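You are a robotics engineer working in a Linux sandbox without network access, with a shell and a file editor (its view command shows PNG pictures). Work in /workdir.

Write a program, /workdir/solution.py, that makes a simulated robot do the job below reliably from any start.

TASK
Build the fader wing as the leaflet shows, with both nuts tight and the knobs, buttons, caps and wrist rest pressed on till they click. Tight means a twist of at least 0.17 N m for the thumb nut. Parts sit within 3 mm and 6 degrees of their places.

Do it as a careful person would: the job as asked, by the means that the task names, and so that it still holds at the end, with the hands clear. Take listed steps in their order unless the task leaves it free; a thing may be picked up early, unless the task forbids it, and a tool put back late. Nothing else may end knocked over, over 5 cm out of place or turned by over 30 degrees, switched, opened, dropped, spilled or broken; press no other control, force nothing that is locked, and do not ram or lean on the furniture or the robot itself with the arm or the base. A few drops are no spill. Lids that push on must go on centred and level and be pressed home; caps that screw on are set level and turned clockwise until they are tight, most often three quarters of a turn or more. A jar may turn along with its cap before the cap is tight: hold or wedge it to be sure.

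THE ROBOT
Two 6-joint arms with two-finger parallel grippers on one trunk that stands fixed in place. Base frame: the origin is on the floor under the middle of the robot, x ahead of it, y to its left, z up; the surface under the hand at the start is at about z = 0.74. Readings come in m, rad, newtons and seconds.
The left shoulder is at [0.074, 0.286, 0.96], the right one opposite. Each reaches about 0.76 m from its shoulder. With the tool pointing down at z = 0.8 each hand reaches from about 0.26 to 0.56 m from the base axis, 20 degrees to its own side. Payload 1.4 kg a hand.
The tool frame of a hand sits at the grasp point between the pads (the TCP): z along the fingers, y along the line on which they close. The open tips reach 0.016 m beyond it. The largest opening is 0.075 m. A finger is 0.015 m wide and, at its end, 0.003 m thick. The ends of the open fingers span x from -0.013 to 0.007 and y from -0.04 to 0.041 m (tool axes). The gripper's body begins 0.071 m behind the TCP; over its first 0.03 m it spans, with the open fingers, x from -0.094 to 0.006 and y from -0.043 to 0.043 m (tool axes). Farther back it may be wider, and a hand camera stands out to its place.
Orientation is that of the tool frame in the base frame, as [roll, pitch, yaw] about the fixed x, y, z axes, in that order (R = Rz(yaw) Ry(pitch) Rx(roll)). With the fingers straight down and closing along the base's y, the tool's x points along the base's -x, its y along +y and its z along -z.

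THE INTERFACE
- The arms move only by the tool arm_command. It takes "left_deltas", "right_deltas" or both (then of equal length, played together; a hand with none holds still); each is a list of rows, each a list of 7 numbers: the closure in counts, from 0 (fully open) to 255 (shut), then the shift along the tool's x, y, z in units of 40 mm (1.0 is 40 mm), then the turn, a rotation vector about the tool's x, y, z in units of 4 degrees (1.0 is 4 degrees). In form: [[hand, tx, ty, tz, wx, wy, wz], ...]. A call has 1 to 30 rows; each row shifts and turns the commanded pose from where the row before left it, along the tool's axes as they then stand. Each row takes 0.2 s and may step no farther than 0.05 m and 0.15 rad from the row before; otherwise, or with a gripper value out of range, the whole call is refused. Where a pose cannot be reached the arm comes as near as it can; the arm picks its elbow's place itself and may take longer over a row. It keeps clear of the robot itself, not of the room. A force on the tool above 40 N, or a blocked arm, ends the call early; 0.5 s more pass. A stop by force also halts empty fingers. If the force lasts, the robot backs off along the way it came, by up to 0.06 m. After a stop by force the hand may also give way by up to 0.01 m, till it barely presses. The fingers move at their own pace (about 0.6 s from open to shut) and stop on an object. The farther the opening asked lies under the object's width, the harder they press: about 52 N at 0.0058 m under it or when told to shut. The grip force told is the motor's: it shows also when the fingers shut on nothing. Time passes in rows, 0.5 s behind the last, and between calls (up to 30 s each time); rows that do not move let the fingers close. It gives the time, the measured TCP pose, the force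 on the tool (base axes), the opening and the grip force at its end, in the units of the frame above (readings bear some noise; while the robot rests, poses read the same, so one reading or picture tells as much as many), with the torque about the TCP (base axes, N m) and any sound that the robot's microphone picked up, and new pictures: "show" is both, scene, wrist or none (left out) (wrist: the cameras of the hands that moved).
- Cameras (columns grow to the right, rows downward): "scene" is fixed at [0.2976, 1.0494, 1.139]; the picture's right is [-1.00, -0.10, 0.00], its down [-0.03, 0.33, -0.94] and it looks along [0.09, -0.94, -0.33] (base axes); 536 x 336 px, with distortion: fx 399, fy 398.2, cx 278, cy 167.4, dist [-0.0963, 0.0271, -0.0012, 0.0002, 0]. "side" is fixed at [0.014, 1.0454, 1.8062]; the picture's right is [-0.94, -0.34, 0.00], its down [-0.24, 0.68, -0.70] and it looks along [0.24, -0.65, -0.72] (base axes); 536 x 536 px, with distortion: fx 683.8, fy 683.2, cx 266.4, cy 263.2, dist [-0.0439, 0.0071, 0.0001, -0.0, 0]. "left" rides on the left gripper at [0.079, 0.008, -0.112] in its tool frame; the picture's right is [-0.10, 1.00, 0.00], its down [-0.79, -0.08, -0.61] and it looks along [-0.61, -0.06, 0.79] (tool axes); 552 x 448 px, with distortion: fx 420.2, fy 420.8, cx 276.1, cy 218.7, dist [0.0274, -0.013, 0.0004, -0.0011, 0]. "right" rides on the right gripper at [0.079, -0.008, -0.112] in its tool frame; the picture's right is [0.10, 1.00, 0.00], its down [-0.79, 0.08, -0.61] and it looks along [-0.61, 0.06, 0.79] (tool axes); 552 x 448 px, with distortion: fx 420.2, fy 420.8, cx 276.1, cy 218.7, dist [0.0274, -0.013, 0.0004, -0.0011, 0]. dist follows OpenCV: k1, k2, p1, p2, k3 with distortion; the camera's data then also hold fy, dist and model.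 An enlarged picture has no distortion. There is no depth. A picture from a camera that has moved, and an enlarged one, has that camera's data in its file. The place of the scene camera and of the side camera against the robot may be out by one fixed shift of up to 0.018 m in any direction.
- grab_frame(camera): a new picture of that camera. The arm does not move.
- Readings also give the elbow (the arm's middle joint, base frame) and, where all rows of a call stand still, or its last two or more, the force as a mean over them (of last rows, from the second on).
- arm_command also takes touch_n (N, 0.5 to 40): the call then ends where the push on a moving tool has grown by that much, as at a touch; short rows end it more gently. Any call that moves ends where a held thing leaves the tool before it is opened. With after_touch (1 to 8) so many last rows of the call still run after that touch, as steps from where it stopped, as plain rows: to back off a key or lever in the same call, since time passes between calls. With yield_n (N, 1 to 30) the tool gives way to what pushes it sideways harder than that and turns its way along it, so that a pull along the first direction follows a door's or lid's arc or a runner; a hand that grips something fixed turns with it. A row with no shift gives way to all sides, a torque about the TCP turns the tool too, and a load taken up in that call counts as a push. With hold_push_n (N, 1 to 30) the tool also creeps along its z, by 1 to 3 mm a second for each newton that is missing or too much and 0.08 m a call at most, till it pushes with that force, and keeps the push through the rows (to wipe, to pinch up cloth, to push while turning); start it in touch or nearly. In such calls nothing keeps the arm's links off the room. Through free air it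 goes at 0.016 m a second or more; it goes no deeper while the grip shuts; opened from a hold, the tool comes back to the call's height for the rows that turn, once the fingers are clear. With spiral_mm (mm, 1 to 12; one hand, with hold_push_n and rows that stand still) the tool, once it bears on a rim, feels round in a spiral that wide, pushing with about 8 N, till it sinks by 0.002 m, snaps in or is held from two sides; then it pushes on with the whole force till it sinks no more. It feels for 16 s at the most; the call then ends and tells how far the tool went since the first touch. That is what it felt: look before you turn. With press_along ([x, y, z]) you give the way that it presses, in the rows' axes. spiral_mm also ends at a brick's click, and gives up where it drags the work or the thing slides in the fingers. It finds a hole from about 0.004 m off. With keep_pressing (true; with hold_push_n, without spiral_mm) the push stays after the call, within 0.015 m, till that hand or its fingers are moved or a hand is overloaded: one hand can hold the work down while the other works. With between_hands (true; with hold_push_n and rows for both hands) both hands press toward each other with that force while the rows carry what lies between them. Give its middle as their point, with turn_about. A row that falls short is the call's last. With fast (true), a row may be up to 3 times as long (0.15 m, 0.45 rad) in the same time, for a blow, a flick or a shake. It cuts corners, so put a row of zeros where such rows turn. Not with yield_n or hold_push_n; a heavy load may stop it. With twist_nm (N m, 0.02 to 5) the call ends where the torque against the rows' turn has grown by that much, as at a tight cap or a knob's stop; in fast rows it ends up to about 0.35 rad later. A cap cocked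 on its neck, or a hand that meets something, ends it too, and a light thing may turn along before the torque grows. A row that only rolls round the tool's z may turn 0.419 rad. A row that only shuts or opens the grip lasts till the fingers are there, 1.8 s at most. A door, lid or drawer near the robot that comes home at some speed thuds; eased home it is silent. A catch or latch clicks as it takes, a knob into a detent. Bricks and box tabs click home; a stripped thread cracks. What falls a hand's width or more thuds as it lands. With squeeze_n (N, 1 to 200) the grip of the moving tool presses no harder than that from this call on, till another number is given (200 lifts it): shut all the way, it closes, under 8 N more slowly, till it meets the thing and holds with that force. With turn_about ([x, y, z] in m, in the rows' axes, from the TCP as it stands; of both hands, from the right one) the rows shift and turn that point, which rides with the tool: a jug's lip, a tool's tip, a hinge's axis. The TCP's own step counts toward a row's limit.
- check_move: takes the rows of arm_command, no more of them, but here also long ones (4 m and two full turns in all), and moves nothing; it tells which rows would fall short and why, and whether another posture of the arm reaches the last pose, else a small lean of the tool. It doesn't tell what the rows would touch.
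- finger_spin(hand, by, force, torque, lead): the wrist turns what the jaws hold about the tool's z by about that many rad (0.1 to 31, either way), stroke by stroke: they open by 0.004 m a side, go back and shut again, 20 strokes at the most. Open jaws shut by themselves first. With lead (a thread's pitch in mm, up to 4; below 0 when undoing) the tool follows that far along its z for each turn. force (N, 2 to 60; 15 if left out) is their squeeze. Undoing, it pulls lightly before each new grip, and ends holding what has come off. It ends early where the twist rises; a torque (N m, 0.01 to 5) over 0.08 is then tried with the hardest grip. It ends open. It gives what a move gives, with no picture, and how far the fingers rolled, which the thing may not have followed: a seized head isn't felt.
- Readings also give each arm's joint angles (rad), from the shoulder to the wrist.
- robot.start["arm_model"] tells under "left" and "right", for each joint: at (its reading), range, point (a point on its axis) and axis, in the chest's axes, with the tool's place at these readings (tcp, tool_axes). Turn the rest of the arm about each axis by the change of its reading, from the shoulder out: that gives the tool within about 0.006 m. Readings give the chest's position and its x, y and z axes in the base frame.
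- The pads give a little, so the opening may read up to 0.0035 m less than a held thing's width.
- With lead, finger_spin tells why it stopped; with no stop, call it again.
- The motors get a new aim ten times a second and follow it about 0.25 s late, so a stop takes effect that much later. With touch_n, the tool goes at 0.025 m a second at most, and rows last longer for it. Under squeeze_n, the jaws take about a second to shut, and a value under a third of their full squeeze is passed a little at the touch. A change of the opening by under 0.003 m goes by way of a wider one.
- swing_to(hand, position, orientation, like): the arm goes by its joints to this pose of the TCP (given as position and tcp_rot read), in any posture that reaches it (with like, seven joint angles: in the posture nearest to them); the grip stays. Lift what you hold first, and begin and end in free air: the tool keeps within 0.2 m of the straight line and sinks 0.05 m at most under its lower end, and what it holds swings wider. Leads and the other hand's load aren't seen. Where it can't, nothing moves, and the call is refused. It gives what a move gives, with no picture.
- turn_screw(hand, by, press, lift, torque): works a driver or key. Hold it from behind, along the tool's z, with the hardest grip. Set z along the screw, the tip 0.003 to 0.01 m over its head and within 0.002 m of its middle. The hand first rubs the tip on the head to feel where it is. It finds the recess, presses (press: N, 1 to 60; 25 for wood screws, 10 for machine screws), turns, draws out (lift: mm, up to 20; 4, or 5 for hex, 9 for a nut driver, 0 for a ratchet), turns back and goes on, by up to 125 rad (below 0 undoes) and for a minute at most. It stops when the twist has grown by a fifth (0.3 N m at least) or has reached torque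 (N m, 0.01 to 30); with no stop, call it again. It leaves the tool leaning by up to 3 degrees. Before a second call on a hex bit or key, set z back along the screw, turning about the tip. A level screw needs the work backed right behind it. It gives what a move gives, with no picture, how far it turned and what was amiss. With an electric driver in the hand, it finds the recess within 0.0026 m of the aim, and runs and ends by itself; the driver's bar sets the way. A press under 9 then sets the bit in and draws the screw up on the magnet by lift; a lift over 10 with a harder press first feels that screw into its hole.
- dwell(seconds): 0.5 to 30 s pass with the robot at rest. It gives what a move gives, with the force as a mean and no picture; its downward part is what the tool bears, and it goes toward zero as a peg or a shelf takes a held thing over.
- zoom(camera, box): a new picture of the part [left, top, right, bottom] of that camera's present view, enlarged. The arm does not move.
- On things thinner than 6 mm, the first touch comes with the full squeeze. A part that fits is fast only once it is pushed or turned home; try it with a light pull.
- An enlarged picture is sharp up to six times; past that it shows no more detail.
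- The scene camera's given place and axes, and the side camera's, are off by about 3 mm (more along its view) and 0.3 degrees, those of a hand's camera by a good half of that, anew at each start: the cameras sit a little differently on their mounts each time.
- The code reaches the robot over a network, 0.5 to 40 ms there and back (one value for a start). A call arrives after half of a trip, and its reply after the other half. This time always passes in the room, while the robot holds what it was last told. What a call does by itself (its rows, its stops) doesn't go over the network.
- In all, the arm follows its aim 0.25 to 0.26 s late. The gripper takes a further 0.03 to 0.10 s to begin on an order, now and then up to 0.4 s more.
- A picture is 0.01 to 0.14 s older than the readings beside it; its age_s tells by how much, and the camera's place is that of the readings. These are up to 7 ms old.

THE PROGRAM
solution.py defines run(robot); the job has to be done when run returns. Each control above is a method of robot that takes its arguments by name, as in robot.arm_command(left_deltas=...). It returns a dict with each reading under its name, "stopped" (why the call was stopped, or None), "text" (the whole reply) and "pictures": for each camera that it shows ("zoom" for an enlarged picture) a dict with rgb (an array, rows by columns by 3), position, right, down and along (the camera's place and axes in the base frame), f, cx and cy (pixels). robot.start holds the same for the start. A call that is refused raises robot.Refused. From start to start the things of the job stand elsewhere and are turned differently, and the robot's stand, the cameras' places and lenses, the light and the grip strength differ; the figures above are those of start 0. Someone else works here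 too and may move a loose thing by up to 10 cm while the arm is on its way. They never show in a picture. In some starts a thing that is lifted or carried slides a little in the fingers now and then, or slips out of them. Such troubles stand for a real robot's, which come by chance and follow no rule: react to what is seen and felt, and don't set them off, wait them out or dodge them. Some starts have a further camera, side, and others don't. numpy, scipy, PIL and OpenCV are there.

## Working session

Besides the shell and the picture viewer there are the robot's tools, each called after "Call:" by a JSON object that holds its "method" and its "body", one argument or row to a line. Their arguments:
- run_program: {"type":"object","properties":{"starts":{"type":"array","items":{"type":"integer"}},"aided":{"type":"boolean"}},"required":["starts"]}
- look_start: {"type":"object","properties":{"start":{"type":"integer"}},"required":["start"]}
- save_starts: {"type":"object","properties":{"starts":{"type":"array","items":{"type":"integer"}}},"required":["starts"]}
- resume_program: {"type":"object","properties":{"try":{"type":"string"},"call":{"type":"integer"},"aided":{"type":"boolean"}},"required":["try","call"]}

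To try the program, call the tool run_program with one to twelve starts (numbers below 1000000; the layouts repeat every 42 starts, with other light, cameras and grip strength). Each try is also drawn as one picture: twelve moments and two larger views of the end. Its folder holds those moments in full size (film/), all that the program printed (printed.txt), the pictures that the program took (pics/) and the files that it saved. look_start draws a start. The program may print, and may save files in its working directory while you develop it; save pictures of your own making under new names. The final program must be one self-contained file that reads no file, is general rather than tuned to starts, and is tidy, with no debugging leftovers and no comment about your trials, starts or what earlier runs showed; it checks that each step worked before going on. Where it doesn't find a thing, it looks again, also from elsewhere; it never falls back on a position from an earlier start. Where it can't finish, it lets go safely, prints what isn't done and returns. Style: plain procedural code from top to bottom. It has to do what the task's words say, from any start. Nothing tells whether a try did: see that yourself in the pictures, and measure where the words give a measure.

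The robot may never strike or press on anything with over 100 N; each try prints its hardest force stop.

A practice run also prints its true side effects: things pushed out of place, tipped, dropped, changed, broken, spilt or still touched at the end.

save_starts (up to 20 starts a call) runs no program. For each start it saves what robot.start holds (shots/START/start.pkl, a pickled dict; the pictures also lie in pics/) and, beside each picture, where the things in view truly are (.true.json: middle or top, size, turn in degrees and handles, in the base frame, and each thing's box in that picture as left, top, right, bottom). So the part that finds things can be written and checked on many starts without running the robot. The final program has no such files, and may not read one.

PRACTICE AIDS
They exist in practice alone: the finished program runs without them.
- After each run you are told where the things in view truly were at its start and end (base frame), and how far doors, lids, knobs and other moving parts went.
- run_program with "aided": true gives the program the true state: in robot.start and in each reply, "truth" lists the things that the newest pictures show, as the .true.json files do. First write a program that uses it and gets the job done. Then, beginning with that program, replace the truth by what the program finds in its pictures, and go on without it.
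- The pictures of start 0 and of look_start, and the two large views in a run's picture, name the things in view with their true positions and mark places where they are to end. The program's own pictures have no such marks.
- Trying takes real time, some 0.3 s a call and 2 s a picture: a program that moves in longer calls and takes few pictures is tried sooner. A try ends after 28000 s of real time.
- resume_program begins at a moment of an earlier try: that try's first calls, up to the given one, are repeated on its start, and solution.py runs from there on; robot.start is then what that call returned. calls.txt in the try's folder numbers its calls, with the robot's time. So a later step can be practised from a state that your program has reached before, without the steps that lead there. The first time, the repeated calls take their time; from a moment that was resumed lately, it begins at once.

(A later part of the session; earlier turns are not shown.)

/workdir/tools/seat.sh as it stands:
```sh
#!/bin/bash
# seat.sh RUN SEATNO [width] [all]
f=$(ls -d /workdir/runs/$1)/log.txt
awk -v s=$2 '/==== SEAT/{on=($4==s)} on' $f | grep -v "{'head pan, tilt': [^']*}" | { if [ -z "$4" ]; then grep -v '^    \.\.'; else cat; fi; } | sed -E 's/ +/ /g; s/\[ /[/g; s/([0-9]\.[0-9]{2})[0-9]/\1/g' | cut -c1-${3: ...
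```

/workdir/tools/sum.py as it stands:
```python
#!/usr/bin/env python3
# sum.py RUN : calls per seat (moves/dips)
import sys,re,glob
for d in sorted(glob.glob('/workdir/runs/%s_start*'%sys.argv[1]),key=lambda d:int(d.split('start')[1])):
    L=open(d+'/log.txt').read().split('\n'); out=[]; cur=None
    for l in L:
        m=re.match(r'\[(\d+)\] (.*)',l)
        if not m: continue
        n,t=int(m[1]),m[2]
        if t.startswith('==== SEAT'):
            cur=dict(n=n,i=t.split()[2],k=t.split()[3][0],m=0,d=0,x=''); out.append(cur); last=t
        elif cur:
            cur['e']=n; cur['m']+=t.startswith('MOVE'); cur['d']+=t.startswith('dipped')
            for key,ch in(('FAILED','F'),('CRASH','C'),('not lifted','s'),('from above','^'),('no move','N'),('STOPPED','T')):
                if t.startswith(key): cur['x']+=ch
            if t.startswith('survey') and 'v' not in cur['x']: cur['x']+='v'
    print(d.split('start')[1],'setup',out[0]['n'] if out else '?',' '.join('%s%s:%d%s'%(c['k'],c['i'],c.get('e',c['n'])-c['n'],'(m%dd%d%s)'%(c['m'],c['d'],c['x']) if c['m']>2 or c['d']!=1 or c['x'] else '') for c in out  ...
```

Call:
{"method": "run_program", "body": {
  "starts": [47,59,58,86,88,90,92,93,95,96,98,103]
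}}

```text
start 47: the program ran to its end; ended at 2756 s after 1486 calls; force stops 2, the hardest at 40 N; side effects: none; picture: runs/027_start47/film.png
truly, at the start (base frame, m): fader wing chassis middle [0.44, 0.28, 0.775], turned -90.0 degrees; face plate middle [0.474, 0.55, 0.758], turned -90.0 degrees; motor fader middle [0.525, 0.105, 0.768], turned -88.0 degrees; motor fader middle [0.525, 0.05, 0.768], turned -93.0 degrees; motor fader middle [0.362, -0.069, 0.768], turned -112.0 degrees; motor fader middle [0.257, -0.098, 0.759], turned 9.0 degrees; wrist rest middle [0.291, 0.596, 0.759], turned 91.0 degrees; fader cap middle [0.612, 0.02, 0.747], turned -166.0 degrees; mute button middle [0.373, 0.105, 0.755], turned -84.0 degrees; green knob middle [0.492, -0.171, 0.749], turned -75.0 degrees; fader cap middle [0.363, -0.177, 0.747], turned 90.0 degrees; mute button middle [0.251, 0.263, 0.746], turned 155.0 degrees; red knob middle [0.588, -0.036, 0.758], turned 123.0 degrees; fader cap middle [0.488, -0.05, 0.756], turned 174.0 degrees; mute button middle [0.525, -0.086, 0.755], turned 9.0 degrees; blue knob middle [0.371, -0.138, 0.748], turned -175.0 degrees
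truly, at the end (base frame, m): fader wing chassis middle [0.439, 0.28, 0.775], turned -90.0 degrees; face plate middle [0.454, 0.28, 0.791], turned -90.0 degrees; motor fader middle [0.409, 0.298, 0.778], turned -90.0 degrees; motor fader middle [0.41, 0.262, 0.778], turned -90.0 degrees; motor fader middle [0.409, 0.334, 0.778], turned -90.0 degrees; motor fader middle [0.409, 0.226, 0.778], turned -90.0 degrees; wrist rest middle [0.328, 0.28, 0.78], turned -90.0 degrees; fader cap middle [0.393, 0.226, 0.794], turned -91.0 degrees; mute button middle [0.502, 0.334, 0.792], turned 0.0 degrees; green knob middle [0.538, 0.262, 0.795], turned -98.0 degrees; fader cap middle [0.393, 0.298, 0.794], turned -90.0 degrees; mute button middle [0.502, 0.298, 0.792], turned 180.0 degrees; red knob middle [0.538, 0.334, 0.795], turned -72.0 degrees; fader cap middle [0.393, 0.334, 0.794], turned -90.0 degrees; mute button middle [0.503, 0.226, 0.792], turned 0.0 degrees; blue knob middle [0.539, 0.226, 0.795], turned 64.0 degrees

start 59: the program ran to its end; ended at 1716 s after 981 calls; force stops 0; side effects: none; picture: runs/027_start59/film.png
truly, at the start (base frame, m): fader wing chassis middle [0.39, 0.23, 0.775], turned -90.0 degrees; face plate middle [0.425, 0.5, 0.758], turned -90.0 degrees; motor fader middle [0.475, 0.055, 0.768], turned -88.0 degrees; motor fader middle [0.475, 0.0, 0.768], turned -93.0 degrees; motor fader middle [0.475, -0.055, 0.768], turned -89.0 degrees; motor fader middle [0.432, -0.231, 0.759], turned -16.0 degrees; wrist rest middle [0.221, 0.506, 0.757], turned -99.0 degrees; fader cap middle [0.223, 0.046, 0.753], turned -72.0 degrees; mute button middle [0.212, -0.003, 0.746], turned 91.0 degrees; green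 knob middle [0.216, -0.043, 0.749], turned -29.0 degrees; fader cap middle [0.434, -0.132, 0.756], turned 133.0 degrees; mute button middle [0.544, 0.204, 0.755], turned 124.0 degrees; red knob middle [0.202, 0.24, 0.749], turned -154.0 degrees; fader cap middle [0.279, -0.225, 0.747], turned -121.0 degrees; mute button middle [0.605, -0.078, 0.746], turned 135.0 degrees; blue knob middle [0.295, -0.159, 0.758], turned 119.0 degrees
truly, at the end (base frame, m): fader wing chassis middle [0.39, 0.23, 0.775], turned -90.0 degrees; face plate middle [0.389, 0.525, 0.758], turned -90.0 degrees; motor fader middle [0.359, 0.284, 0.778], turned -90.0 degrees; motor fader middle [0.359, 0.248, 0.778], turned -90.0 degrees; motor fader middle [0.36, 0.212, 0.778], turned -90.0 degrees; motor fader middle [0.359, 0.176, 0.778], turned -90.0 degrees; wrist rest middle [0.22, 0.506, 0.757], turned -99.0 degrees; fader cap middle [0.222, 0.046, 0.753], turned -74.0 degrees; mute button middle [0.212, -0.003, 0.746], turned 91.0 degrees; green knob middle [0.216, -0.043, 0.749], turned -29.0 degrees; fader cap middle [0.434, -0.132, 0.756], turned 133.0 degrees; mute button middle [0.544, 0.204, 0.755], turned 124.0 degrees; red knob middle [0.202, 0.24, 0.749], turned -154.0 degrees; fader cap middle [0.279, -0.225, 0.747], turned -121.0 degrees; mute button middle [0.605, -0.078, 0.746], turned 135.0 degrees; blue knob middle [0.295, -0.159, 0.758], turned 120.0 degrees
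failed plate

start 58: the program ran to its end; ended at 2590 s after 1410 calls; force stops 1, the hardest at 40 N; side effects: none; picture: runs/027_start58/film.png
truly, at the start (base frame, m): fader wing chassis middle [0.44, 0.13, 0.775], turned -90.0 degrees; face plate middle [0.474, 0.4, 0.758], turned -90.0 degrees; motor fader middle [0.525, -0.045, 0.768], turned -88.0 degrees; motor fader middle [0.525, -0.1, 0.768], turned -93.0 degrees; motor fader middle [0.637, -0.152, 0.759], turned -9.0 degrees; motor fader middle [0.555, -0.294, 0.765], turned 16.0 degrees; wrist rest middle [0.321, 0.4, 0.759], turned -90.0 degrees; fader cap middle [0.466, -0.233, 0.756], turned 41.0 degrees; mute button middle [0.254, -0.08, 0.746], turned -172.0 degrees; green knob middle [0.29, 0.226, 0.758], turned -115.0 degrees; fader cap middle [0.425, -0.1, 0.756], turned -86.0 degrees; mute button middle [0.273, -0.337, 0.746], turned 77.0 degrees; red knob middle [0.29, 0.123, 0.758], turned 20.0 degrees; fader cap middle [0.263, -0.224, 0.747], turned 87.0 degrees; mute button middle [0.269, 0.056, 0.75], turned 11.0 degrees; blue knob middle [0.374, -0.334, 0.749], turned -65.0 degrees
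truly, at the end (base frame, m): fader wing chassis middle [0.44, 0.13, 0.775], turned -90.0 degrees; face plate middle [0.454, 0.13, 0.791], turned -90.0 degrees; motor fader middle [0.41, 0.149, 0.778], turned -90.0 degrees; motor fader middle [0.409, 0.184, 0.778], turned -90.0 degrees; motor fader middle [0.409, 0.076, 0.778], turned -90.0 degrees; motor fader middle [0.41, 0.112, 0.778], turned -90.0 degrees; wrist rest middle [0.328, 0.13, 0.781], turned 90.0 degrees; fader cap middle [0.394, 0.112, 0.794], turned -90.0 degrees; mute button middle [0.503, 0.184, 0.792], turned -90.0 degrees; green knob middle [0.539, 0.112, 0.795], turned -52.0 degrees; fader cap middle [0.393, 0.184, 0.794], turned -90.0 degrees; mute button middle [0.503, 0.112, 0.792], turned -179.0 degrees; red knob middle [0.539, 0.184, 0.795], turned 115.0 degrees; fader cap middle [0.393, 0.076, 0.794], turned 90.0 degrees; mute button middle [0.503, 0.076, 0.792], turned 90.0 degrees; blue knob middle [0.539, 0.076, 0.795], turned -6.0 degrees

start 86: the program ran to its end; ended at 3229 s after 1748 calls; force stops 2, the hardest at 40 N; side effects: none; picture: runs/027_start86/film.png
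truly, at the start (base frame, m): fader wing chassis middle [0.39, 0.18, 0.775], turned -90.0 degrees; face plate middle [0.424, 0.45, 0.758], turned -90.0 degrees; motor fader middle [0.475, 0.005, 0.768], turned -88.0 degrees; motor fader middle [0.579, -0.121, 0.748], turned 175.0 degrees; motor fader middle [0.475, -0.105, 0.768], turned -89.0 degrees; motor fader middle [0.26, -0.268, 0.763], turned -13.0 degrees; wrist rest middle [0.271, 0.45, 0.759], turned -90.0 degrees; fader cap middle [0.201, -0.067, 0.747], turned -60.0 degrees; mute button middle [0.214, -0.154, 0.746], turned 139.0 degrees; green knob middle [0.199, 0.156, 0.749], turned -146.0 degrees; fader cap middle [0.392, -0.267, 0.747], turned 75.0 degrees; mute button middle [0.2, 0.034, 0.746], turned -74.0 degrees; red knob middle [0.466, -0.149, 0.758], turned 105.0 degrees; fader cap middle [0.472, -0.272, 0.747], turned -123.0 degrees; mute button middle [0.272, -0.182, 0.755], turned -177.0 degrees; blue knob middle [0.206, -0.115, 0.749], turned 149.0 degrees
truly, at the end (base frame, m): fader wing chassis middle [0.39, 0.18, 0.775], turned -90.0 degrees; face plate middle [0.405, 0.181, 0.791], turned -90.0 degrees; motor fader middle [0.36, 0.234, 0.778], turned -90.0 degrees; motor fader middle [0.36, 0.126, 0.778], turned -90.0 degrees; motor fader middle [0.36, 0.198, 0.778], turned -90.0 degrees; motor fader middle [0.36, 0.162, 0.778], turned -90.0 degrees; wrist rest middle [0.279, 0.18, 0.78], turned 90.0 degrees; fader cap middle [0.344, 0.234, 0.794], turned -90.0 degrees; mute button middle [0.453, 0.162, 0.792], turned 180.0 degrees; green knob middle [0.489, 0.162, 0.795], turned 96.0 degrees; fader cap middle [0.344, 0.198, 0.794], turned -90.0 degrees; mute button middle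 [0.453, 0.126, 0.792], turned -90.0 degrees; red knob middle [0.489, 0.234, 0.795], turned 110.0 degrees; fader cap middle [0.344, 0.162, 0.794], turned 89.0 degrees; mute button middle [0.453, 0.234, 0.792], turned -91.0 degrees; blue knob middle [0.489, 0.126, 0.795], turned 20.0 degrees

start 88: the program ran to its end; ended at 2544 s after 1370 calls; force stops 3, the hardest at 40 N; side effects: none; picture: runs/027_start88/film.png
truly, at the start (base frame, m): fader wing chassis middle [0.44, 0.18, 0.775], turned -90.0 degrees; face plate middle [0.475, 0.45, 0.758], turned -90.0 degrees; motor fader middle [0.525, 0.005, 0.768], turned -88.0 degrees; motor fader middle [0.525, -0.05, 0.768], turned -93.0 degrees; motor fader middle [0.525, -0.105, 0.768], turned -89.0 degrees; motor fader middle [0.4, -0.276, 0.759], turned 96.0 degrees; wrist rest middle [0.321, 0.45, 0.759], turned -90.0 degrees; fader cap middle [0.346, -0.157, 0.756], turned -11.0 degrees; mute button middle [0.638, -0.089, 0.746], turned -33.0 degrees; green knob middle [0.26, 0.321, 0.748], turned -103.0 degrees; fader cap middle [0.341, -0.194, 0.756], turned 70.0 degrees; mute button middle [0.248, -0.224, 0.746], turned 42.0 degrees; fader cap middle [0.448, -0.235, 0.747], turned 106.0 degrees; mute button middle [0.387, -0.171, 0.755], turned -66.0 degrees; blue knob middle [0.25, -0.145, 0.749], turned 12.0 degrees; fader cap middle [0.277, -0.279, 0.747], turned 42.0 degrees
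truly, at the end (base frame, m): fader wing chassis middle [0.44, 0.18, 0.775], turned -90.0 degrees; face plate middle [0.454, 0.18, 0.791], turned -90.0 degrees; motor fader middle [0.409, 0.234, 0.778], turned -90.0 degrees; motor fader middle [0.409, 0.198, 0.778], turned -90.0 degrees; motor fader middle [0.41, 0.162, 0.778], turned -90.0 degrees; motor fader middle [0.41, 0.126, 0.778], turned -90.0 degrees; wrist rest middle [0.328, 0.18, 0.779], turned 90.0 degrees; fader cap middle [0.393, 0.234, 0.794], turned 90.0 degrees; mute button middle [0.503, 0.126, 0.792], turned 90.0 degrees; green knob middle [0.539, 0.162, 0.795], turned 101.0 degrees; fader cap middle [0.393, 0.198, 0.794], turned -91.0 degrees; mute button middle [0.503, 0.198, 0.792], turned 0.0 degrees; red knob middle [0.539, 0.234, 0.795], turned 32.0 degrees; fader cap middle [0.394, 0.126, 0.794], turned -90.0 degrees; mute button middle [0.503, 0.234, 0.792], turned 0.0 degrees; blue knob middle [0.539, 0.126, 0.795], turned 80.0 degrees

start 90: the program ran to its end; ended at 2488 s after 1380 calls; force stops 3, the hardest at 40 N; side effects: none; picture: runs/027_start90/film.png
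truly, at the start (base frame, m): fader wing chassis middle [0.44, 0.28, 0.775], turned -90.0 degrees; face plate middle [0.475, 0.55, 0.758], turned -90.0 degrees; motor fader middle [0.525, 0.105, 0.768], turned -88.0 degrees; motor fader middle [0.525, 0.05, 0.768], turned -93.0 degrees; motor fader middle [0.525, -0.142, 0.764], turned 54.0 degrees; motor fader middle [0.525, -0.06, 0.768], turned -92.0 degrees; wrist rest middle [0.264, 0.576, 0.755], turned -88.0 degrees; fader cap middle [0.269, 0.068, 0.747], turned -2.0 degrees; mute button middle [0.262, 0.137, 0.746], turned -170.0 degrees; green knob middle [0.318, -0.098, 0.758], turned -176.0 degrees; fader cap middle [0.27, -0.089, 0.752], turned -121.0 degrees; mute button middle [0.688, -0.014, 0.746], turned 120.0 degrees; red knob middle [0.586, -0.003, 0.758], turned -92.0 degrees; fader cap middle [0.406, -0.161, 0.747], turned -96.0 degrees; mute button middle [0.268, 0.285, 0.748], turned 115.0 degrees; blue knob middle [0.271, -0.177, 0.749], turned -97.0 degrees
truly, at the end (base frame, m): fader wing chassis middle [0.44, 0.28, 0.775], turned -90.0 degrees; face plate middle [0.455, 0.28, 0.791], turned -90.0 degrees; motor fader middle [0.41, 0.334, 0.778], turned -90.0 degrees; motor fader middle [0.41, 0.297, 0.778], turned -90.0 degrees; motor fader middle [0.41, 0.226, 0.778], turned -90.0 degrees; motor fader middle [0.41, 0.261, 0.778], turned -90.0 degrees; wrist rest middle [0.329, 0.28, 0.78], turned 90.0 degrees; fader cap middle [0.394, 0.297, 0.794], turned 90.0 degrees; mute button middle [0.503, 0.298, 0.792], turned -90.0 degrees; green knob middle [0.539, 0.262, 0.795], turned -125.0 degrees; fader cap middle [0.394, 0.226, 0.794], turned -90.0 degrees; mute button middle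 [0.503, 0.262, 0.792], turned 90.0 degrees; red knob middle [0.539, 0.334, 0.795], turned -70.0 degrees; fader cap middle [0.394, 0.261, 0.794], turned 90.0 degrees; mute button middle [0.503, 0.226, 0.792], turned 90.0 degrees; blue knob middle [0.539, 0.226, 0.795], turned -25.0 degrees

start 92: the program ran to its end; ended at 2975 s after 1650 calls; force stops 0; side effects: none; picture: runs/027_start92/film.png
truly, at the start (base frame, m): fader wing chassis middle [0.39, 0.18, 0.775], turned -90.0 degrees; face plate middle [0.425, 0.45, 0.758], turned -90.0 degrees; motor fader middle [0.413, -0.294, 0.759], turned 146.0 degrees; motor fader middle [0.475, -0.05, 0.768], turned -93.0 degrees; motor fader middle [0.475, -0.105, 0.768], turned -89.0 degrees; motor fader middle [0.475, -0.16, 0.768], turned -92.0 degrees; wrist rest middle [0.248, 0.531, 0.759], turned 96.0 degrees; fader cap middle [0.375, 0.005, 0.756], turned -95.0 degrees; mute button middle [0.541, 0.123, 0.755], turned -132.0 degrees; green knob middle [0.232, 0.296, 0.758], turned 133.0 degrees; fader cap middle [0.264, -0.207, 0.756], turned 167.0 degrees; mute button middle [0.219, -0.196, 0.748], turned 116.0 degrees; red knob middle [0.487, -0.201, 0.758], turned -32.0 degrees; fader cap middle [0.3, -0.246, 0.747], turned -153.0 degrees; mute button middle [0.201, 0.11, 0.746], turned 55.0 degrees; blue knob middle [0.231, -0.264, 0.749], turned -69.0 degrees
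truly, at the end (base frame, m): fader wing chassis middle [0.39, 0.18, 0.775], turned -90.0 degrees; face plate middle [0.405, 0.18, 0.791], turned -90.0 degrees; motor fader middle [0.36, 0.126, 0.778], turned -90.0 degrees; motor fader middle [0.36, 0.234, 0.778], turned -90.0 degrees; motor fader middle [0.36, 0.162, 0.778], turned -90.0 degrees; motor fader middle [0.36, 0.198, 0.778], turned -90.0 degrees; wrist rest middle [0.279, 0.18, 0.78], turned -90.0 degrees; fader cap middle [0.344, 0.234, 0.794], turned -90.0 degrees; mute button middle [0.453, 0.162, 0.792], turned -90.0 degrees; green knob middle [0.489, 0.162, 0.795], turned 28.0 degrees; fader cap middle [0.344, 0.198, 0.794], turned -89.0 degrees; mute button middle [0.453, 0.126, 0.792], turned 180.0 degrees; red knob middle [0.489, 0.234, 0.795], turned 120.0 degrees; fader cap middle [0.344, 0.162, 0.794], turned 90.0 degrees; mute button middle [0.453, 0.234, 0.792], turned 0.0 degrees; blue knob middle [0.489, 0.126, 0.795], turned 100.0 degrees

start 93: the program ran to its end; ended at 2501 s after 1370 calls; force stops 1, the hardest at 40 N; side effects: none; picture: runs/027_start93/film.png
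truly, at the start (base frame, m): fader wing chassis middle [0.44, 0.23, 0.775], turned -90.0 degrees; face plate middle [0.475, 0.5, 0.758], turned -90.0 degrees; motor fader middle [0.525, 0.055, 0.768], turned -88.0 degrees; motor fader middle [0.525, 0.0, 0.768], turned -93.0 degrees; motor fader middle [0.525, -0.055, 0.768], turned -89.0 degrees; motor fader middle [0.525, -0.11, 0.768], turned -92.0 degrees; wrist rest middle [0.321, 0.5, 0.759], turned -90.0 degrees; fader cap middle [0.64, 0.004, 0.747], turned 20.0 degrees; mute button middle [0.249, -0.171, 0.746], turned 122.0 degrees; green knob middle [0.248, 0.145, 0.749], turned 43.0 degrees; fader cap middle [0.596, 0.154, 0.756], turned -174.0 degrees; mute button middle [0.428, -0.093, 0.755], turned -95.0 degrees; red knob middle [0.486, -0.23, 0.749], turned -167.0 degrees; fader cap middle [0.289, -0.236, 0.747], turned -42.0 degrees; mute button middle [0.331, -0.144, 0.755], turned -8.0 degrees; blue knob middle [0.266, -0.066, 0.749], turned -20.0 degrees
truly, at the end (base frame, m): fader wing chassis middle [0.44, 0.23, 0.775], turned -90.0 degrees; face plate middle [0.455, 0.23, 0.791], turned -90.0 degrees; motor fader middle [0.41, 0.284, 0.778], turned -90.0 degrees; motor fader middle [0.409, 0.248, 0.778], turned -90.0 degrees; motor fader middle [0.41, 0.176, 0.778], turned -90.0 degrees; motor fader middle [0.409, 0.212, 0.778], turned -90.0 degrees; wrist rest middle [0.329, 0.23, 0.78], turned 90.0 degrees; fader cap middle [0.654, 0.014, 0.747], turned 82.0 degrees; mute button middle [0.503, 0.212, 0.792], turned -180.0 degrees; green knob middle [0.539, 0.212, 0.795], turned -25.0 degrees; fader cap middle [0.394, 0.284, 0.794], turned 90.0 degrees; mute button middle [0.503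, 0.176, 0.792], turned -90.0 degrees; red knob middle [0.539, 0.284, 0.795], turned -162.0 degrees; fader cap middle [0.393, 0.248, 0.794], turned 90.0 degrees; mute button middle [0.503, 0.248, 0.792], turned 91.0 degrees; blue knob middle [0.539, 0.176, 0.795], turned 67.0 degrees
failed cap

start 95: the program ran to its end; ended at 2745 s after 1470 calls; force stops 0; side effects: none; picture: runs/027_start95/film.png
truly, at the start (base frame, m): fader wing chassis middle [0.44, 0.18, 0.775], turned -90.0 degrees; face plate middle [0.475, 0.45, 0.758], turned -90.0 degrees; motor fader middle [0.525, 0.005, 0.768], turned -88.0 degrees; motor fader middle [0.525, -0.05, 0.768], turned -93.0 degrees; motor fader middle [0.525, -0.105, 0.768], turned -89.0 degrees; motor fader middle [0.622, -0.173, 0.765], turned -104.0 degrees; wrist rest middle [0.321, 0.45, 0.759], turned -90.0 degrees; fader cap middle [0.509, -0.199, 0.756], turned -2.0 degrees; mute button middle [0.523, -0.288, 0.746], turned -54.0 degrees; green knob middle [0.462, -0.252, 0.749], turned 15.0 degrees; fader cap middle [0.262, -0.031, 0.746], turned 134.0 degrees; mute button middle [0.348, -0.299, 0.746], turned 128.0 degrees; red knob middle [0.423, -0.239, 0.748], turned 175.0 degrees; fader cap middle [0.253, -0.214, 0.747], turned 83.0 degrees; mute button middle [0.618, -0.116, 0.748], turned 58.0 degrees; blue knob middle [0.584, -0.24, 0.748], turned -2.0 degrees
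truly, at the end (base frame, m): fader wing chassis middle [0.44, 0.18, 0.775], turned -90.0 degrees; face plate middle [0.455, 0.18, 0.791], turned -90.0 degrees; motor fader middle [0.41, 0.234, 0.778], turned -90.0 degrees; motor fader middle [0.409, 0.198, 0.778], turned -90.0 degrees; motor fader middle [0.41, 0.162, 0.778], turned -90.0 degrees; motor fader middle [0.41, 0.126, 0.778], turned -90.0 degrees; wrist rest middle [0.329, 0.18, 0.78], turned 90.0 degrees; fader cap middle [0.394, 0.162, 0.794], turned 89.0 degrees; mute button middle [0.503, 0.198, 0.792], turned -90.0 degrees; green knob middle [0.539, 0.162, 0.795], turned 81.0 degrees; fader cap middle [0.394, 0.126, 0.794], turned 90.0 degrees; mute button middle [0.503, 0.234, 0.792], turned 90.0 degrees; red knob middle [0.539, 0.234, 0.795], turned 8.0 degrees; fader cap middle [0.394, 0.234, 0.794], turned 90.0 degrees; mute button middle [0.503, 0.126, 0.792], turned 0.0 degrees; blue knob middle [0.539, 0.126, 0.795], turned -141.0 degrees

start 96: the program ran to its end; ended at 2499 s after 1367 calls; force stops 4, the hardest at 40 N; side effects: none; picture: runs/027_start96/film.png
truly, at the start (base frame, m): fader wing chassis middle [0.39, 0.13, 0.775], turned -90.0 degrees; face plate middle [0.425, 0.4, 0.758], turned -90.0 degrees; motor fader middle [0.475, -0.045, 0.768], turned -88.0 degrees; motor fader middle [0.475, -0.1, 0.768], turned -93.0 degrees; motor fader middle [0.475, -0.155, 0.768], turned -89.0 degrees; motor fader middle [0.49, -0.306, 0.764], turned -173.0 degrees; wrist rest middle [0.271, 0.4, 0.759], turned -90.0 degrees; fader cap middle [0.21, -0.018, 0.746], turned 5.0 degrees; mute button middle [0.2, 0.03, 0.746], turned 142.0 degrees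; green knob middle [0.208, 0.195, 0.749], turned -39.0 degrees; fader cap middle [0.221, -0.258, 0.752], turned 91.0 degrees; mute button middle [0.223, -0.322, 0.746], turned -143.0 degrees; red knob middle [0.214, 0.121, 0.749], turned 74.0 degrees; fader cap middle [0.376, -0.348, 0.747], turned 25.0 degrees; mute button middle [0.387, -0.248, 0.755], turned 12.0 degrees; blue knob middle [0.446, -0.295, 0.749], turned -77.0 degrees
truly, at the end (base frame, m): fader wing chassis middle [0.39, 0.13, 0.775], turned -90.0 degrees; face plate middle [0.404, 0.13, 0.791], turned -90.0 degrees; motor fader middle [0.36, 0.184, 0.778], turned -90.0 degrees; motor fader middle [0.36, 0.148, 0.778], turned -90.0 degrees; motor fader middle [0.36, 0.112, 0.778], turned -90.0 degrees; motor fader middle [0.36, 0.076, 0.778], turned -90.0 degrees; wrist rest middle [0.279, 0.13, 0.78], turned 90.0 degrees; fader cap middle [0.344, 0.076, 0.794], turned 90.0 degrees; mute button middle [0.453, 0.184, 0.792], turned -180.0 degrees; green knob middle [0.489, 0.112, 0.795], turned -154.0 degrees; fader cap middle [0.344, 0.148, 0.794], turned 90.0 degrees; mute button middle [0.453, 0.076, 0.792], turned -90.0 degrees; red knob middle [0.489, 0.184, 0.795], turned -19.0 degrees; fader cap middle [0.344, 0.184, 0.794], turned 90.0 degrees; mute button middle [0.453, 0.148, 0.792], turned 90.0 degrees; blue knob middle [0.489, 0.076, 0.795], turned -85.0 degrees

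start 98: the program ran to its end; ended at 3030 s after 1660 calls; force stops 2, the hardest at 40 N; side effects: none; picture: runs/027_start98/film.png
truly, at the start (base frame, m): fader wing chassis middle [0.44, 0.18, 0.775], turned -90.0 degrees; face plate middle [0.475, 0.45, 0.758], turned -90.0 degrees; motor fader middle [0.525, 0.005, 0.768], turned -88.0 degrees; motor fader middle [0.525, -0.05, 0.768], turned -93.0 degrees; motor fader middle [0.525, -0.105, 0.768], turned -89.0 degrees; motor fader middle [0.525, -0.16, 0.768], turned -92.0 degrees; wrist rest middle [0.257, 0.521, 0.753], turned 91.0 degrees; fader cap middle [0.609, -0.081, 0.752], turned -108.0 degrees; mute button middle [0.255, 0.012, 0.746], turned 157.0 degrees; green knob middle [0.405, -0.269, 0.749], turned -97.0 degrees; fader cap middle [0.425, -0.05, 0.756], turned -86.0 degrees; mute button middle [0.637, -0.132, 0.746], turned -107.0 degrees; red knob middle [0.244, 0.078, 0.749], turned -5.0 degrees; fader cap middle [0.426, -0.201, 0.756], turned 79.0 degrees; mute button middle [0.47, -0.245, 0.746], turned 55.0 degrees; blue knob middle [0.569, -0.279, 0.749], turned -82.0 degrees
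truly, at the end (base frame, m): fader wing chassis middle [0.44, 0.18, 0.775], turned -90.0 degrees; face plate middle [0.454, 0.18, 0.791], turned -90.0 degrees; motor fader middle [0.41, 0.234, 0.778], turned -90.0 degrees; motor fader middle [0.41, 0.126, 0.778], turned -90.0 degrees; motor fader middle [0.41, 0.198, 0.778], turned -90.0 degrees; motor fader middle [0.41, 0.162, 0.778], turned -90.0 degrees; wrist rest middle [0.329, 0.18, 0.78], turned 90.0 degrees; fader cap middle [0.394, 0.126, 0.794], turned 90.0 degrees; mute button middle [0.503, 0.234, 0.792], turned -89.0 degrees; green knob middle [0.539, 0.162, 0.795], turned -5.0 degrees; fader cap middle [0.394, 0.234, 0.794], turned -90.0 degrees; mute button middle [0.503, 0.126, 0.792], turned 0.0 degrees; red knob middle [0.539, 0.234, 0.795], turned 66.0 degrees; fader cap middle [0.394, 0.198, 0.794], turned -90.0 degrees; mute button middle [0.503, 0.162, 0.792], turned -180.0 degrees; blue knob middle [0.539, 0.126, 0.795], turned -5.0 degrees

start 103: the program ran to its end; ended at 2547 s after 1372 calls; force stops 1, the hardest at 40 N; side effects: none; picture: runs/027_start103/film.png
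truly, at the start (base frame, m): fader wing chassis middle [0.44, 0.18, 0.775], turned -90.0 degrees; face plate middle [0.475, 0.45, 0.758], turned -90.0 degrees; motor fader middle [0.525, 0.005, 0.768], turned -88.0 degrees; motor fader middle [0.346, -0.248, 0.748], turned -63.0 degrees; motor fader middle [0.525, -0.105, 0.768], turned -89.0 degrees; motor fader middle [0.566, -0.172, 0.768], turned 111.0 degrees; wrist rest middle [0.321, 0.45, 0.759], turned -90.0 degrees; fader cap middle [0.675, -0.102, 0.747], turned 0.0 degrees; mute button middle [0.373, 0.005, 0.755], turned -84.0 degrees; green knob middle [0.249, -0.204, 0.749], turned -101.0 degrees; fader cap middle [0.301, -0.167, 0.756], turned -83.0 degrees; mute button middle [0.355, -0.277, 0.746], turned 154.0 degrees; red knob middle [0.26, 0.239, 0.749], turned -169.0 degrees; fader cap middle [0.252, 0.034, 0.747], turned -116.0 degrees; mute button middle [0.615, -0.062, 0.748], turned -116.0 degrees; blue knob middle [0.247, -0.033, 0.749], turned 13.0 degrees
truly, at the end (base frame, m): fader wing chassis middle [0.44, 0.18, 0.775], turned -90.0 degrees; face plate middle [0.455, 0.18, 0.791], turned -90.0 degrees; motor fader middle [0.41, 0.234, 0.778], turned -90.0 degrees; motor fader middle [0.41, 0.126, 0.778], turned -90.0 degrees; motor fader middle [0.41, 0.198, 0.778], turned -90.0 degrees; motor fader middle [0.41, 0.162, 0.778], turned -90.0 degrees; wrist rest middle [0.329, 0.18, 0.78], turned 90.0 degrees; fader cap middle [0.394, 0.126, 0.794], turned 90.0 degrees; mute button middle [0.503, 0.234, 0.792], turned -90.0 degrees; green knob middle [0.539, 0.162, 0.795], turned -28.0 degrees; fader cap middle [0.394, 0.198, 0.794], turned -90.0 degrees; mute button middle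 [0.503, 0.162, 0.792], turned 0.0 degrees; red knob middle [0.539, 0.234, 0.795], turned -69.0 degrees; fader cap middle [0.394, 0.234, 0.794], turned -90.0 degrees; mute button middle [0.503, 0.126, 0.792], turned 90.0 degrees; blue knob middle [0.539, 0.126, 0.795], turned 80.0 degrees
```

```bash
cd /workdir && cp -r src /tmp/src_027 && python3 tools/sum.py 027 | cut -c1-260
```

```text
47 setup 211 f0:36 f1:44 f2:35 f3:62 p4:32 n5:153 n6:315(m5d1v) b7:26 b8:42 b9:35 b10:49 r11:51 y12:33 g13:76(m3d1v) b14:55 c15:38 c16:40 c17:68 c18:42 w19:41(m1d1^) | t 2675 cpu 189 wall 3876 MB 240
58 setup 224 f0:60 f1:35 f2:63 f3:73(m3d1) p4:32 n5:144 n6:164 b7:29 b8:56 b9:56 b10:56 r11:35 y12:62 g13:38 b14:51 c15:42 c16:44 c17:49 c18:62 w19:33 | t 2522 cpu 160 wall 3864 MB 231
59 setup 200 f0:31 f1:35 f2:39 f3:57 p4:619(m14d6F) | t 620 cpu 68 wall 872 MB 177
86 setup 215 f0:39 f1:57 f2:64 f3:87(m3d1) p4:32 n5:141 n6:212(m5d1v) b7:33 b8:50(m3d1v) b9:82(m4d1v) b10:46(m3d1) r11:52 y12:60 g13:40 b14:36 c15:34 c16:56 c17:54 c18:45 w19:311(m3d11) | t 2701 cpu 199 wall 3978 MB 227
88 setup 208 f0:38 f1:43 f2:65 f3:66 p4:36 n5:120 n6:133 b7:34 b8:53 b9:47 b10:55 r11:25 y12:65 g13:79(m3d1) b14:29 c15:41(m1d1^) c16:48 c17:59 c18:53 w19:71(m1d3) | t 2422 cpu 158 wall 3752 MB 234
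90 setup 213 f0:42 f1:33 f2:61 f3:69 p4:39 n5:120 n6:143 b7:33 b8:42 b9:74(m3d1v) b10:63(m4d1) r11:56 y12:64 g13:32 b14:30 c15:38 c16:29 c17:47 c18:30 w19:120(m3d3^) | t 2296 cpu 147 wall 3503 MB 238
92 setup 182 f0:40 f1:56 f2:80(m2d2) f3:64 p4:38 n5:160(m3d1v) n6:156(m3d1) b7:43 b8:53 b9:59(m3d1) b10:97(m3d2) r11:65(m3d1) y12:37 g13:35 b14:51 c15:29 c16:47 c17:64 c18:59 w19:233(m2d9) | t 2584 cpu 150 wall 3979 MB 228
93 setup 213 f0:33 f1:40 f2:81(m3d1) f3:73 p4:41 n5:139 n6:155(m2d2) b7:53(m1d2) b8:27 b9:27 b10:35 r11:52 y12:67 g13:40 b14:33 c15:33 c16:54 c17:61(m3d1v) c18:69(m2d0vNNNNNNF) w19:42(m1d1^) | t 2399 cpu 149 wall 3759 MB 227
95 setup 207 f0:33 f1:39 f2:70 f3:70(m3d1) p4:37 n5:145 n6:135 b7:47 b8:58 b9:56 b10:94(m3d1) r11:60 y12:75(m3d1v) g13:49 b14:61 c15:32 c16:45 c17:50 c18:75(m3d1) w19:30 | t 2685 cpu 175 wall 3895 MB 233
96 setup 194 f0:37 f1:37 f2:51 f3:66 p4:34 n5:141 n6:142 b7:35 b8:57 b9:57 b10:50 r11:36 y12:50 g13:37 b14:59 c15:55 c16:52 c17:50 c18:61(m3d1) w19:64(m1d2^) | t 2386 cpu 158 wall 3781 MB 240
98 setup 236 f0:37 f1:57 f2:55 f3:56 p4:57(m2d1v) n5:117 n6:135 b7:27 b8:37 b9:49 b10:52 r11:31 y12:25 g13:58 b14:67 c15:51(m1d1^) c16:49 c17:56 c18:62 w19:343(m4d2v^) | t 2432 cpu 176 wall 3780 MB 228
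103 setup 189 f0:37 f1:62 f2:54 f3:131(m6d1v) p4:28 n5:133 n6:138 b7:30 b8:52 b9:46 b10:84(m3d1) r11:27 y12:56 g13:33 b14:38 c15:34 c16:37 c17:37 c18:85(m3d1) w19:39 | t 2478 cpu 161 wall 3702 MB 225
```

```bash
cd /workdir && tools/seat.sh 027_start59 4 170 | head -90
```

```text
[362] ==== SEAT 4 plate t 620.40 cpu 68.77 wall 872.41 MB 177
[362] MOVE plate left seat_goals 0.19 [407.2 498.6 749. ] z [-0. -0. -1.]
[365] chassis 0.79 [-0.1 -0.6 0.1 -0.7 0.4 1.3]
[368] locate plate 0.38 [-4. -2.6 -0.1 -0. -0.1 15.7] tilt 0 1
[369] locate plate 0.88 [-36.7 -2.7 -0.9 -0.1 0.2 14.5] tilt 0 1
[369] sag 0.89
[375] grip 1.41 opening 38.00 width 19.80 20.00
[379] held 0.78 [0.1 -0.3 -0. 11.8 -7.3 -2.6] width 19.80
[387] dipped 0 [0.2 -4.6 19.7 -22. 8.7 0.6]
[388] wiggled [1.4 -1.2 19.5 -6.5 5.1 2.5] 
[389] wiggled [1.5 -1.3 18.8 1.8 2. -3.4] 
[390] wiggled [0.1 -0.6 18.3 1.3 5.3 -5. ] 
[391] !! arm_command {'the left tool went since the first touch': [-0.005, -0.008, -0.005]}
[392] felt [-0.3 -1.1 17.2 -24. 5.4 -38.9] 
[395] held 0.76 [-0.4 0.2 -0.2 -15.3 -26.4 1.5] width 19.80
[402] not lined up
[403] held 0.80 [0.1 0. -0.1 -0.7 -0.6 -0.7] width 19.80
[403] aside 0.07 [371.6 488.4 749. ] tilt 0
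[406] held 0.81 [0. 0. -0.1 -0.1 1.3 0.5] width 19.80
[416] chassis again 0.81 [0.8 -0.2 0.1 0.9 -3.4 -1.6]
[416] MOVE plate left seat_goals 0.19 [371.6 488.4 749. ] z [-0. -0. -1.]
[419] chassis 0.80 [0.3 -0.4 0.2 -0.9 0.8 -1.5]
[422] locate plate 0.91 [0.6 -2.3 -0.5 0.1 0.4 4.3] tilt 0 1
[422] sag 0.54
[427] grip 1.26 opening 38.00 width 19.80 20.00
[431] held 0.78 [-1.8 -0.1 -0.1 -3.8 -1.2 2.5] width 19.80
[440] dipped 0 [0.1 -5.1 20.2 -31.1 19. -4.3]
[441] wiggled [2.2 -0.2 18.9 -4. 11.2 6.4] 
[442] wiggled [3.8 0.4 18.1 2.1 -0.1 -3. ] 
[443] wiggled [3.1 1.5 17.9 1.8 4.5 -0.6] 
[444] !! arm_command {'the left tool went since the first touch': [0.004, 0.002, -0.007]}
[445] felt [3.1 1.2 17.4 -7.1 -3.1 1.2] 
[448] held 0.79 [-0.1 0.1 -0.1 -4. -21.1 -5.2] width 19.80
[455] not lined up
[456] held 0.79 [0. -0. 0.1 0.4 -1.2 0.2] width 19.80
[456] aside 0.07 [371.6 488.4 749. ] tilt 0
[459] held 0.81 [0. -0. 0. 0.1 0.2 0.7] width 19.80
[466] chassis again 0.81 [0.4 0.4 0. 1.8 -0.2 -1.2]
[466] MOVE plate left seat_goals 0.19 [371.6 488.4 749. ] z [-0. -0. -1.]
[469] chassis 0.81 [-0.2 -0.2 0. -0.8 0.8 0.3]
[472] locate plate 0.90 [0.7 -1.9 -0.5 0. 0.4 -2.4] tilt 0 1
[472] sag 0.50
[476] grip 0.83 opening 38.00 width 19.80 20.00
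[480] held 0.78 [-0.7 -0.2 -0.3 2.7 -3.6 0.7] width 19.80
[488] dipped 0 [0.1 -3.8 18.8 -14.4 17.7 2. ]
[489] wiggled [0.4 -2.2 19.1 -6.2 14.1 0.7] 
[490] wiggled [-0.2 -1.4 18.1 0.8 14.3 -2.6] 
[491] wiggled [0.2 0.6 17.2 4.7 9.4 -7. ] 
[492] !! arm_command {'the left tool went since the first touch': [0.002, 0.001, -0.007]}
[493] felt [2.4 0.4 17. -6.8 -10.7 -4.3] 
[496] held 0.77 [-0.4 0.1 -0. -9.2 -27.9 -3.1] width 19.80
[503] not lined up
[504] held 0.77 [0. -0. 0. -0.1 -3. -0.9] width 19.80
[504] aside 0.07 [371.6 488.4 749. ] tilt 0
[507] held 0.80 [0.1 0. -0.1 -0.3 2.4 0.6] width 19.80
[517] chassis again 0.80 [0.5 0.9 -0. 1.7 -2.2 -0.6]
[517] MOVE plate left seat_goals 0.19 [371.6 488.4 749. ] z [-0. -0. -1.]
[520] chassis 0.81 [0.3 -0. 0.1 -0.8 0.7 0.2]
[523] locate plate 0.91 [-0.1 -1. -0.4 0.1 0.3 4.8] tilt 0 1
[523] sag 0.41
[528] grip 0.75 opening 38.00 width 19.80 20.00
[532] held 0.80 [-0.3 -0.2 -0.1 2.1 -0.9 -1.4] width 19.80
[540] dipped 0 [-0.4 -5.4 20.4 -26.8 12. -0.6]
[541] wiggled [3.8 -2. 20. -8.2 -5.1 3.4] 
[542] wiggled [2.9 -0.9 19.3 -4.3 -1.3 3.8] 
[543] wiggled [2.2 -1. 19.1 -4.4 0.3 1.3] 
[544] !! arm_command {'the left tool went since the first touch': [-0.006, 0.003, -0.002]}
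[545] felt [-1.9 -0.5 17.3 -11.9 3.3 16.4] 
[548] held 0.79 [-0.4 0.1 -0. -7.4 -26.3 1.1] width 19.80
[556] not lined up
[557] held 0.80 [0.1 0. -0.1 -0.6 -2. -0.9] width 19.80
[557] aside 0.07 [371.6 488.4 749. ] tilt 0
[560] held 0.81 [0. 0. -0.1 -0. 1.4 0.7] width 19.80
[567] chassis again 0.81 [0.1 1. 0. 1.1 -1.9 0.2]
[567] MOVE plate left seat_goals 0.19 [371.6 488.4 749. ] z [-0. -0. -1.]
[570] chassis 0.79 [-0.2 0.4 0.1 -0.7 0.9 0.2]
[573] locate plate 0.90 [-0.2 -0.7 -0.5 0. 0.3 3.2] tilt 0 1
[573] sag 0.50
[579] grip 1.37 opening 38.00 width 19.80 20.00
[583] held 0.79 [-0.6 -0. -0.1 -8. -1.5 2.1] width 19.80
[591] not lined up
[592] held 0.80 [-0. 0. 0. 1.1 0.5 0. ] width 19.80
[592] aside 0.07 [371.6 488.4 749. ] tilt 0
[595] held 0.81 [0.1 0. -0.1 -0.2 1.6 0. ] width 19.80
[605] chassis again 0.80 [1.2 0.4 0.3 2.5 -2.3 -0.6]
[605] MOVE plate left seat_goals 0.19 [371.6 488.4 749. ] z [-0. -0. -1.]
[608] chassis 0.80 [-0.1 -0.3 -0.1 -0.9 0.9 -0.2]
[611] locate plate 0.90 [1.5 -2.6 -0.3 0. 0.4 0.3] tilt 0 1
[611] sag 0.37
[615] grip 0.91 opening 38.00 width 19.80 20.00
```

```bash
cd /workdir && tools/seat.sh 027_start59 4 150 | tail -n +91 | grep -v "held\|chassis\|sag\|aside\|locate\|MOVE\|grip" | head -40; for s in 47 58 86 88 90 92 93 95 96 98 103; do echo "-- $s"; tools/seat.sh 027_start$s 4 150 | grep "dipped\|wiggled\|felt\|!!\|held\|off"; done
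```

```text
[627] not lined up
[664] not lined up
[699] not lined up
[747] not lined up
[782] not lined up
[829] not lined up
[864] dipped 0 [0.1 -5.9 20.5 -27.4 14.2 -2.3]
[865] wiggled [0.6 -1.3 19.3 -3.9 9.7 2.6] 
[866] wiggled [0.9 -0.2 18.4 0.9 7.9 -2.2] 
[867] wiggled [1.1 0.9 17.4 7.7 2.5 -6.3] 
[868] !! arm_command {'the left tool went since the first touch': [0.003, 0.006, 0.005]}
[869] felt [1.5 2.1 18.2 -10.3 -11.4 1.3] 
[880] not lined up
[916] not lined up
[953] dipped 0 [0.4 -4.5 20. -23.2 11.8 -1.9]
[954] wiggled [2.3 0.3 19.2 -6.9 5.2 3.8] 
[955] wiggled [2.5 -0.6 18.7 2.8 3.8 0.4] 
[956] wiggled [0.5 1.5 17.5 5. 7.7 -5.5] 
[957] !! arm_command {'the left tool went since the first touch': [0.002, 0.004, -0.00]}
[958] felt [1.8 0.9 17. -0.6 -7.3 0. ] 
[968] not lined up
[981] FAILED plate
-- 47
[406] held 0.90 [0. -0.3 -0.3 3.7 -0.4 -0.4] width 19.70
[411] dipped 0 [0.2 0. 18.2 4.6 12.8 -1. ]
[412] wiggled [1.9 -1. 15. -0.9 -0.8 -4. ] 
[414] wiggled [1.2 0.6 -0.4 -3. 1.1 1.9] 
[420] off [0.4 0.3 2.5] True
-- 58
[470] held 0.92 [-1.8 0.1 -0.6 9.4 -2.5 5.5] width 19.80
[478] dipped 0 [0.8 -0.6 20.6 1.5 1.3 -0.6]
[479] wiggled [0.5 -1.7 15.1 2.1 4.2 -4.2] 
[481] wiggled [-0.4 -0.3 -0.9 -0.2 4.1 -5.4] 
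[487] off [0.9 0.6 1.9] True
-- 86
[477] held 0.95 [-0.2 0.1 0.3 0.2 -1.5 -1.4] width 19.80
[485] dipped 0 [-0.8 -0.2 16.2 -0.2 25.7 -0.2]
[486] wiggled [-0.8 0.6 12.4 3.7 13.8 0.1] 
[488] wiggled [-0.4 0.7 1.1 2. 3.7 -0.6] 
[494] off [0.6 0.8 1.6] True
-- 88
[435] held 0.94 [-0.4 -0.1 -0.2 1.7 -6.4 3.4] width 19.70
[447] dipped 0 [-0.8 0.6 16.2 9.4 24.7 2.4]
[448] wiggled [-0.2 -1. 10.4 8.1 7.6 -4.5] 
[450] wiggled [-0.4 0.8 -0.8 5.4 3.7 -4. ] 
[456] off [0. 0.2 2.2] True
-- 90
[434] held 0.90 [-1.4 -0.2 -0.2 -7.4 -4.7 4.3] width 19.70
[448] dipped 0 [0.3 -0.9 17.2 -8.9 17.7 -3.2]
[449] wiggled [1.4 0.7 13.3 1. 2.1 -0.7] 
[451] wiggled [1.1 1.8 -0.7 0.8 -0.8 2.3] 
[457] off [0.3 0.4 2.3] True
-- 92
[437] held 0.92 [-1.2 -0. -0.1 -0.8 -3.1 0.7] width 19.90
[451] dipped 0 [-0.2 0.7 17.2 0.6 21.7 3.4]
[452] wiggled [-0.2 1.7 12.7 6.4 8.8 -0.1] 
[454] wiggled [-0.7 1. -0.7 3.3 4. -2.4] 
[460] off [0.4 0.3 2.8] True
-- 93
[459] held 0.86 [-1.3 0.3 0.1 -8.9 -1.3 3.2] width 19.70
[472] dipped 0 [0.1 0.2 16.3 -1.4 20.3 2.2]
[473] wiggled [-0.3 0.4 11. 2.2 11.7 -1.4] 
[475] wiggled [-0.7 0.3 -0.5 -2.1 0.9 -0. ] 
[481] off [0.8 0.1 2. ] True
-- 95
[435] held 0.94 [0.2 0.4 0. -2.4 -4.5 -2.5] width 19.70
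[447] dipped 0 [-0.5 -0.1 17.4 13. 14.7 0.6]
[448] wiggled [-1.5 -1.3 13.5 5.1 10.1 -4.4] 
[450] wiggled [-1.6 -0.7 0.5 2. 10.9 -1.5] 
[456] off [0.7 0.4 1.8] True
-- 96
[404] held 0.88 [-1. -0.1 -0.7 -1.5 3.2 -2.6] width 19.60
[410] dipped 0 [-0.4 0.2 17. 13.8 15.6 -1.4]
[411] wiggled [-0.5 -0.5 12.8 6. 11.3 -2. ] 
[413] wiggled [-1.9 -0.3 -0.5 3.4 6.5 -2.2] 
[419] off [0.1 0.4 2.4] True
-- 98
[454] !! arm_command {'stopped': 'stopped in row 12 (left hand): the held thing left the tool; the commanded pose is now the measured one', 'heard': '
[478] held 0.93 [-1. 0.2 -0.1 9.7 1.7 2. ] width 19.70
[487] dipped 0 [-0. 1.4 18. 13.3 17.2 -0.3]
[488] wiggled [0.6 0.2 12. 4.8 9. -0.4] 
[490] wiggled [-1. -0.9 5.5 5.1 2.5 -5. ] 
[491] wiggled [-0.4 -0.1 5.2 5.2 2.5 -4.3] 
[492] wiggled [-0.7 -0.9 5. 5.2 2.5 -7.3] 
[498] off [0.8 0.3 1.7] True
-- 103
[487] held 0.94 [-2.3 0. -0.4 -3.8 -3.9 -0.3] width 19.70
[492] dipped 0 [0.6 0.6 17.6 4.4 13.9 -1.3]
[493] wiggled [0.3 1.6 14. 7.8 6.7 2.5] 
[495] wiggled [0. 2. 0.1 5.3 6. -1.4] 
[501] off [0.7 0.3 1.8] True
```

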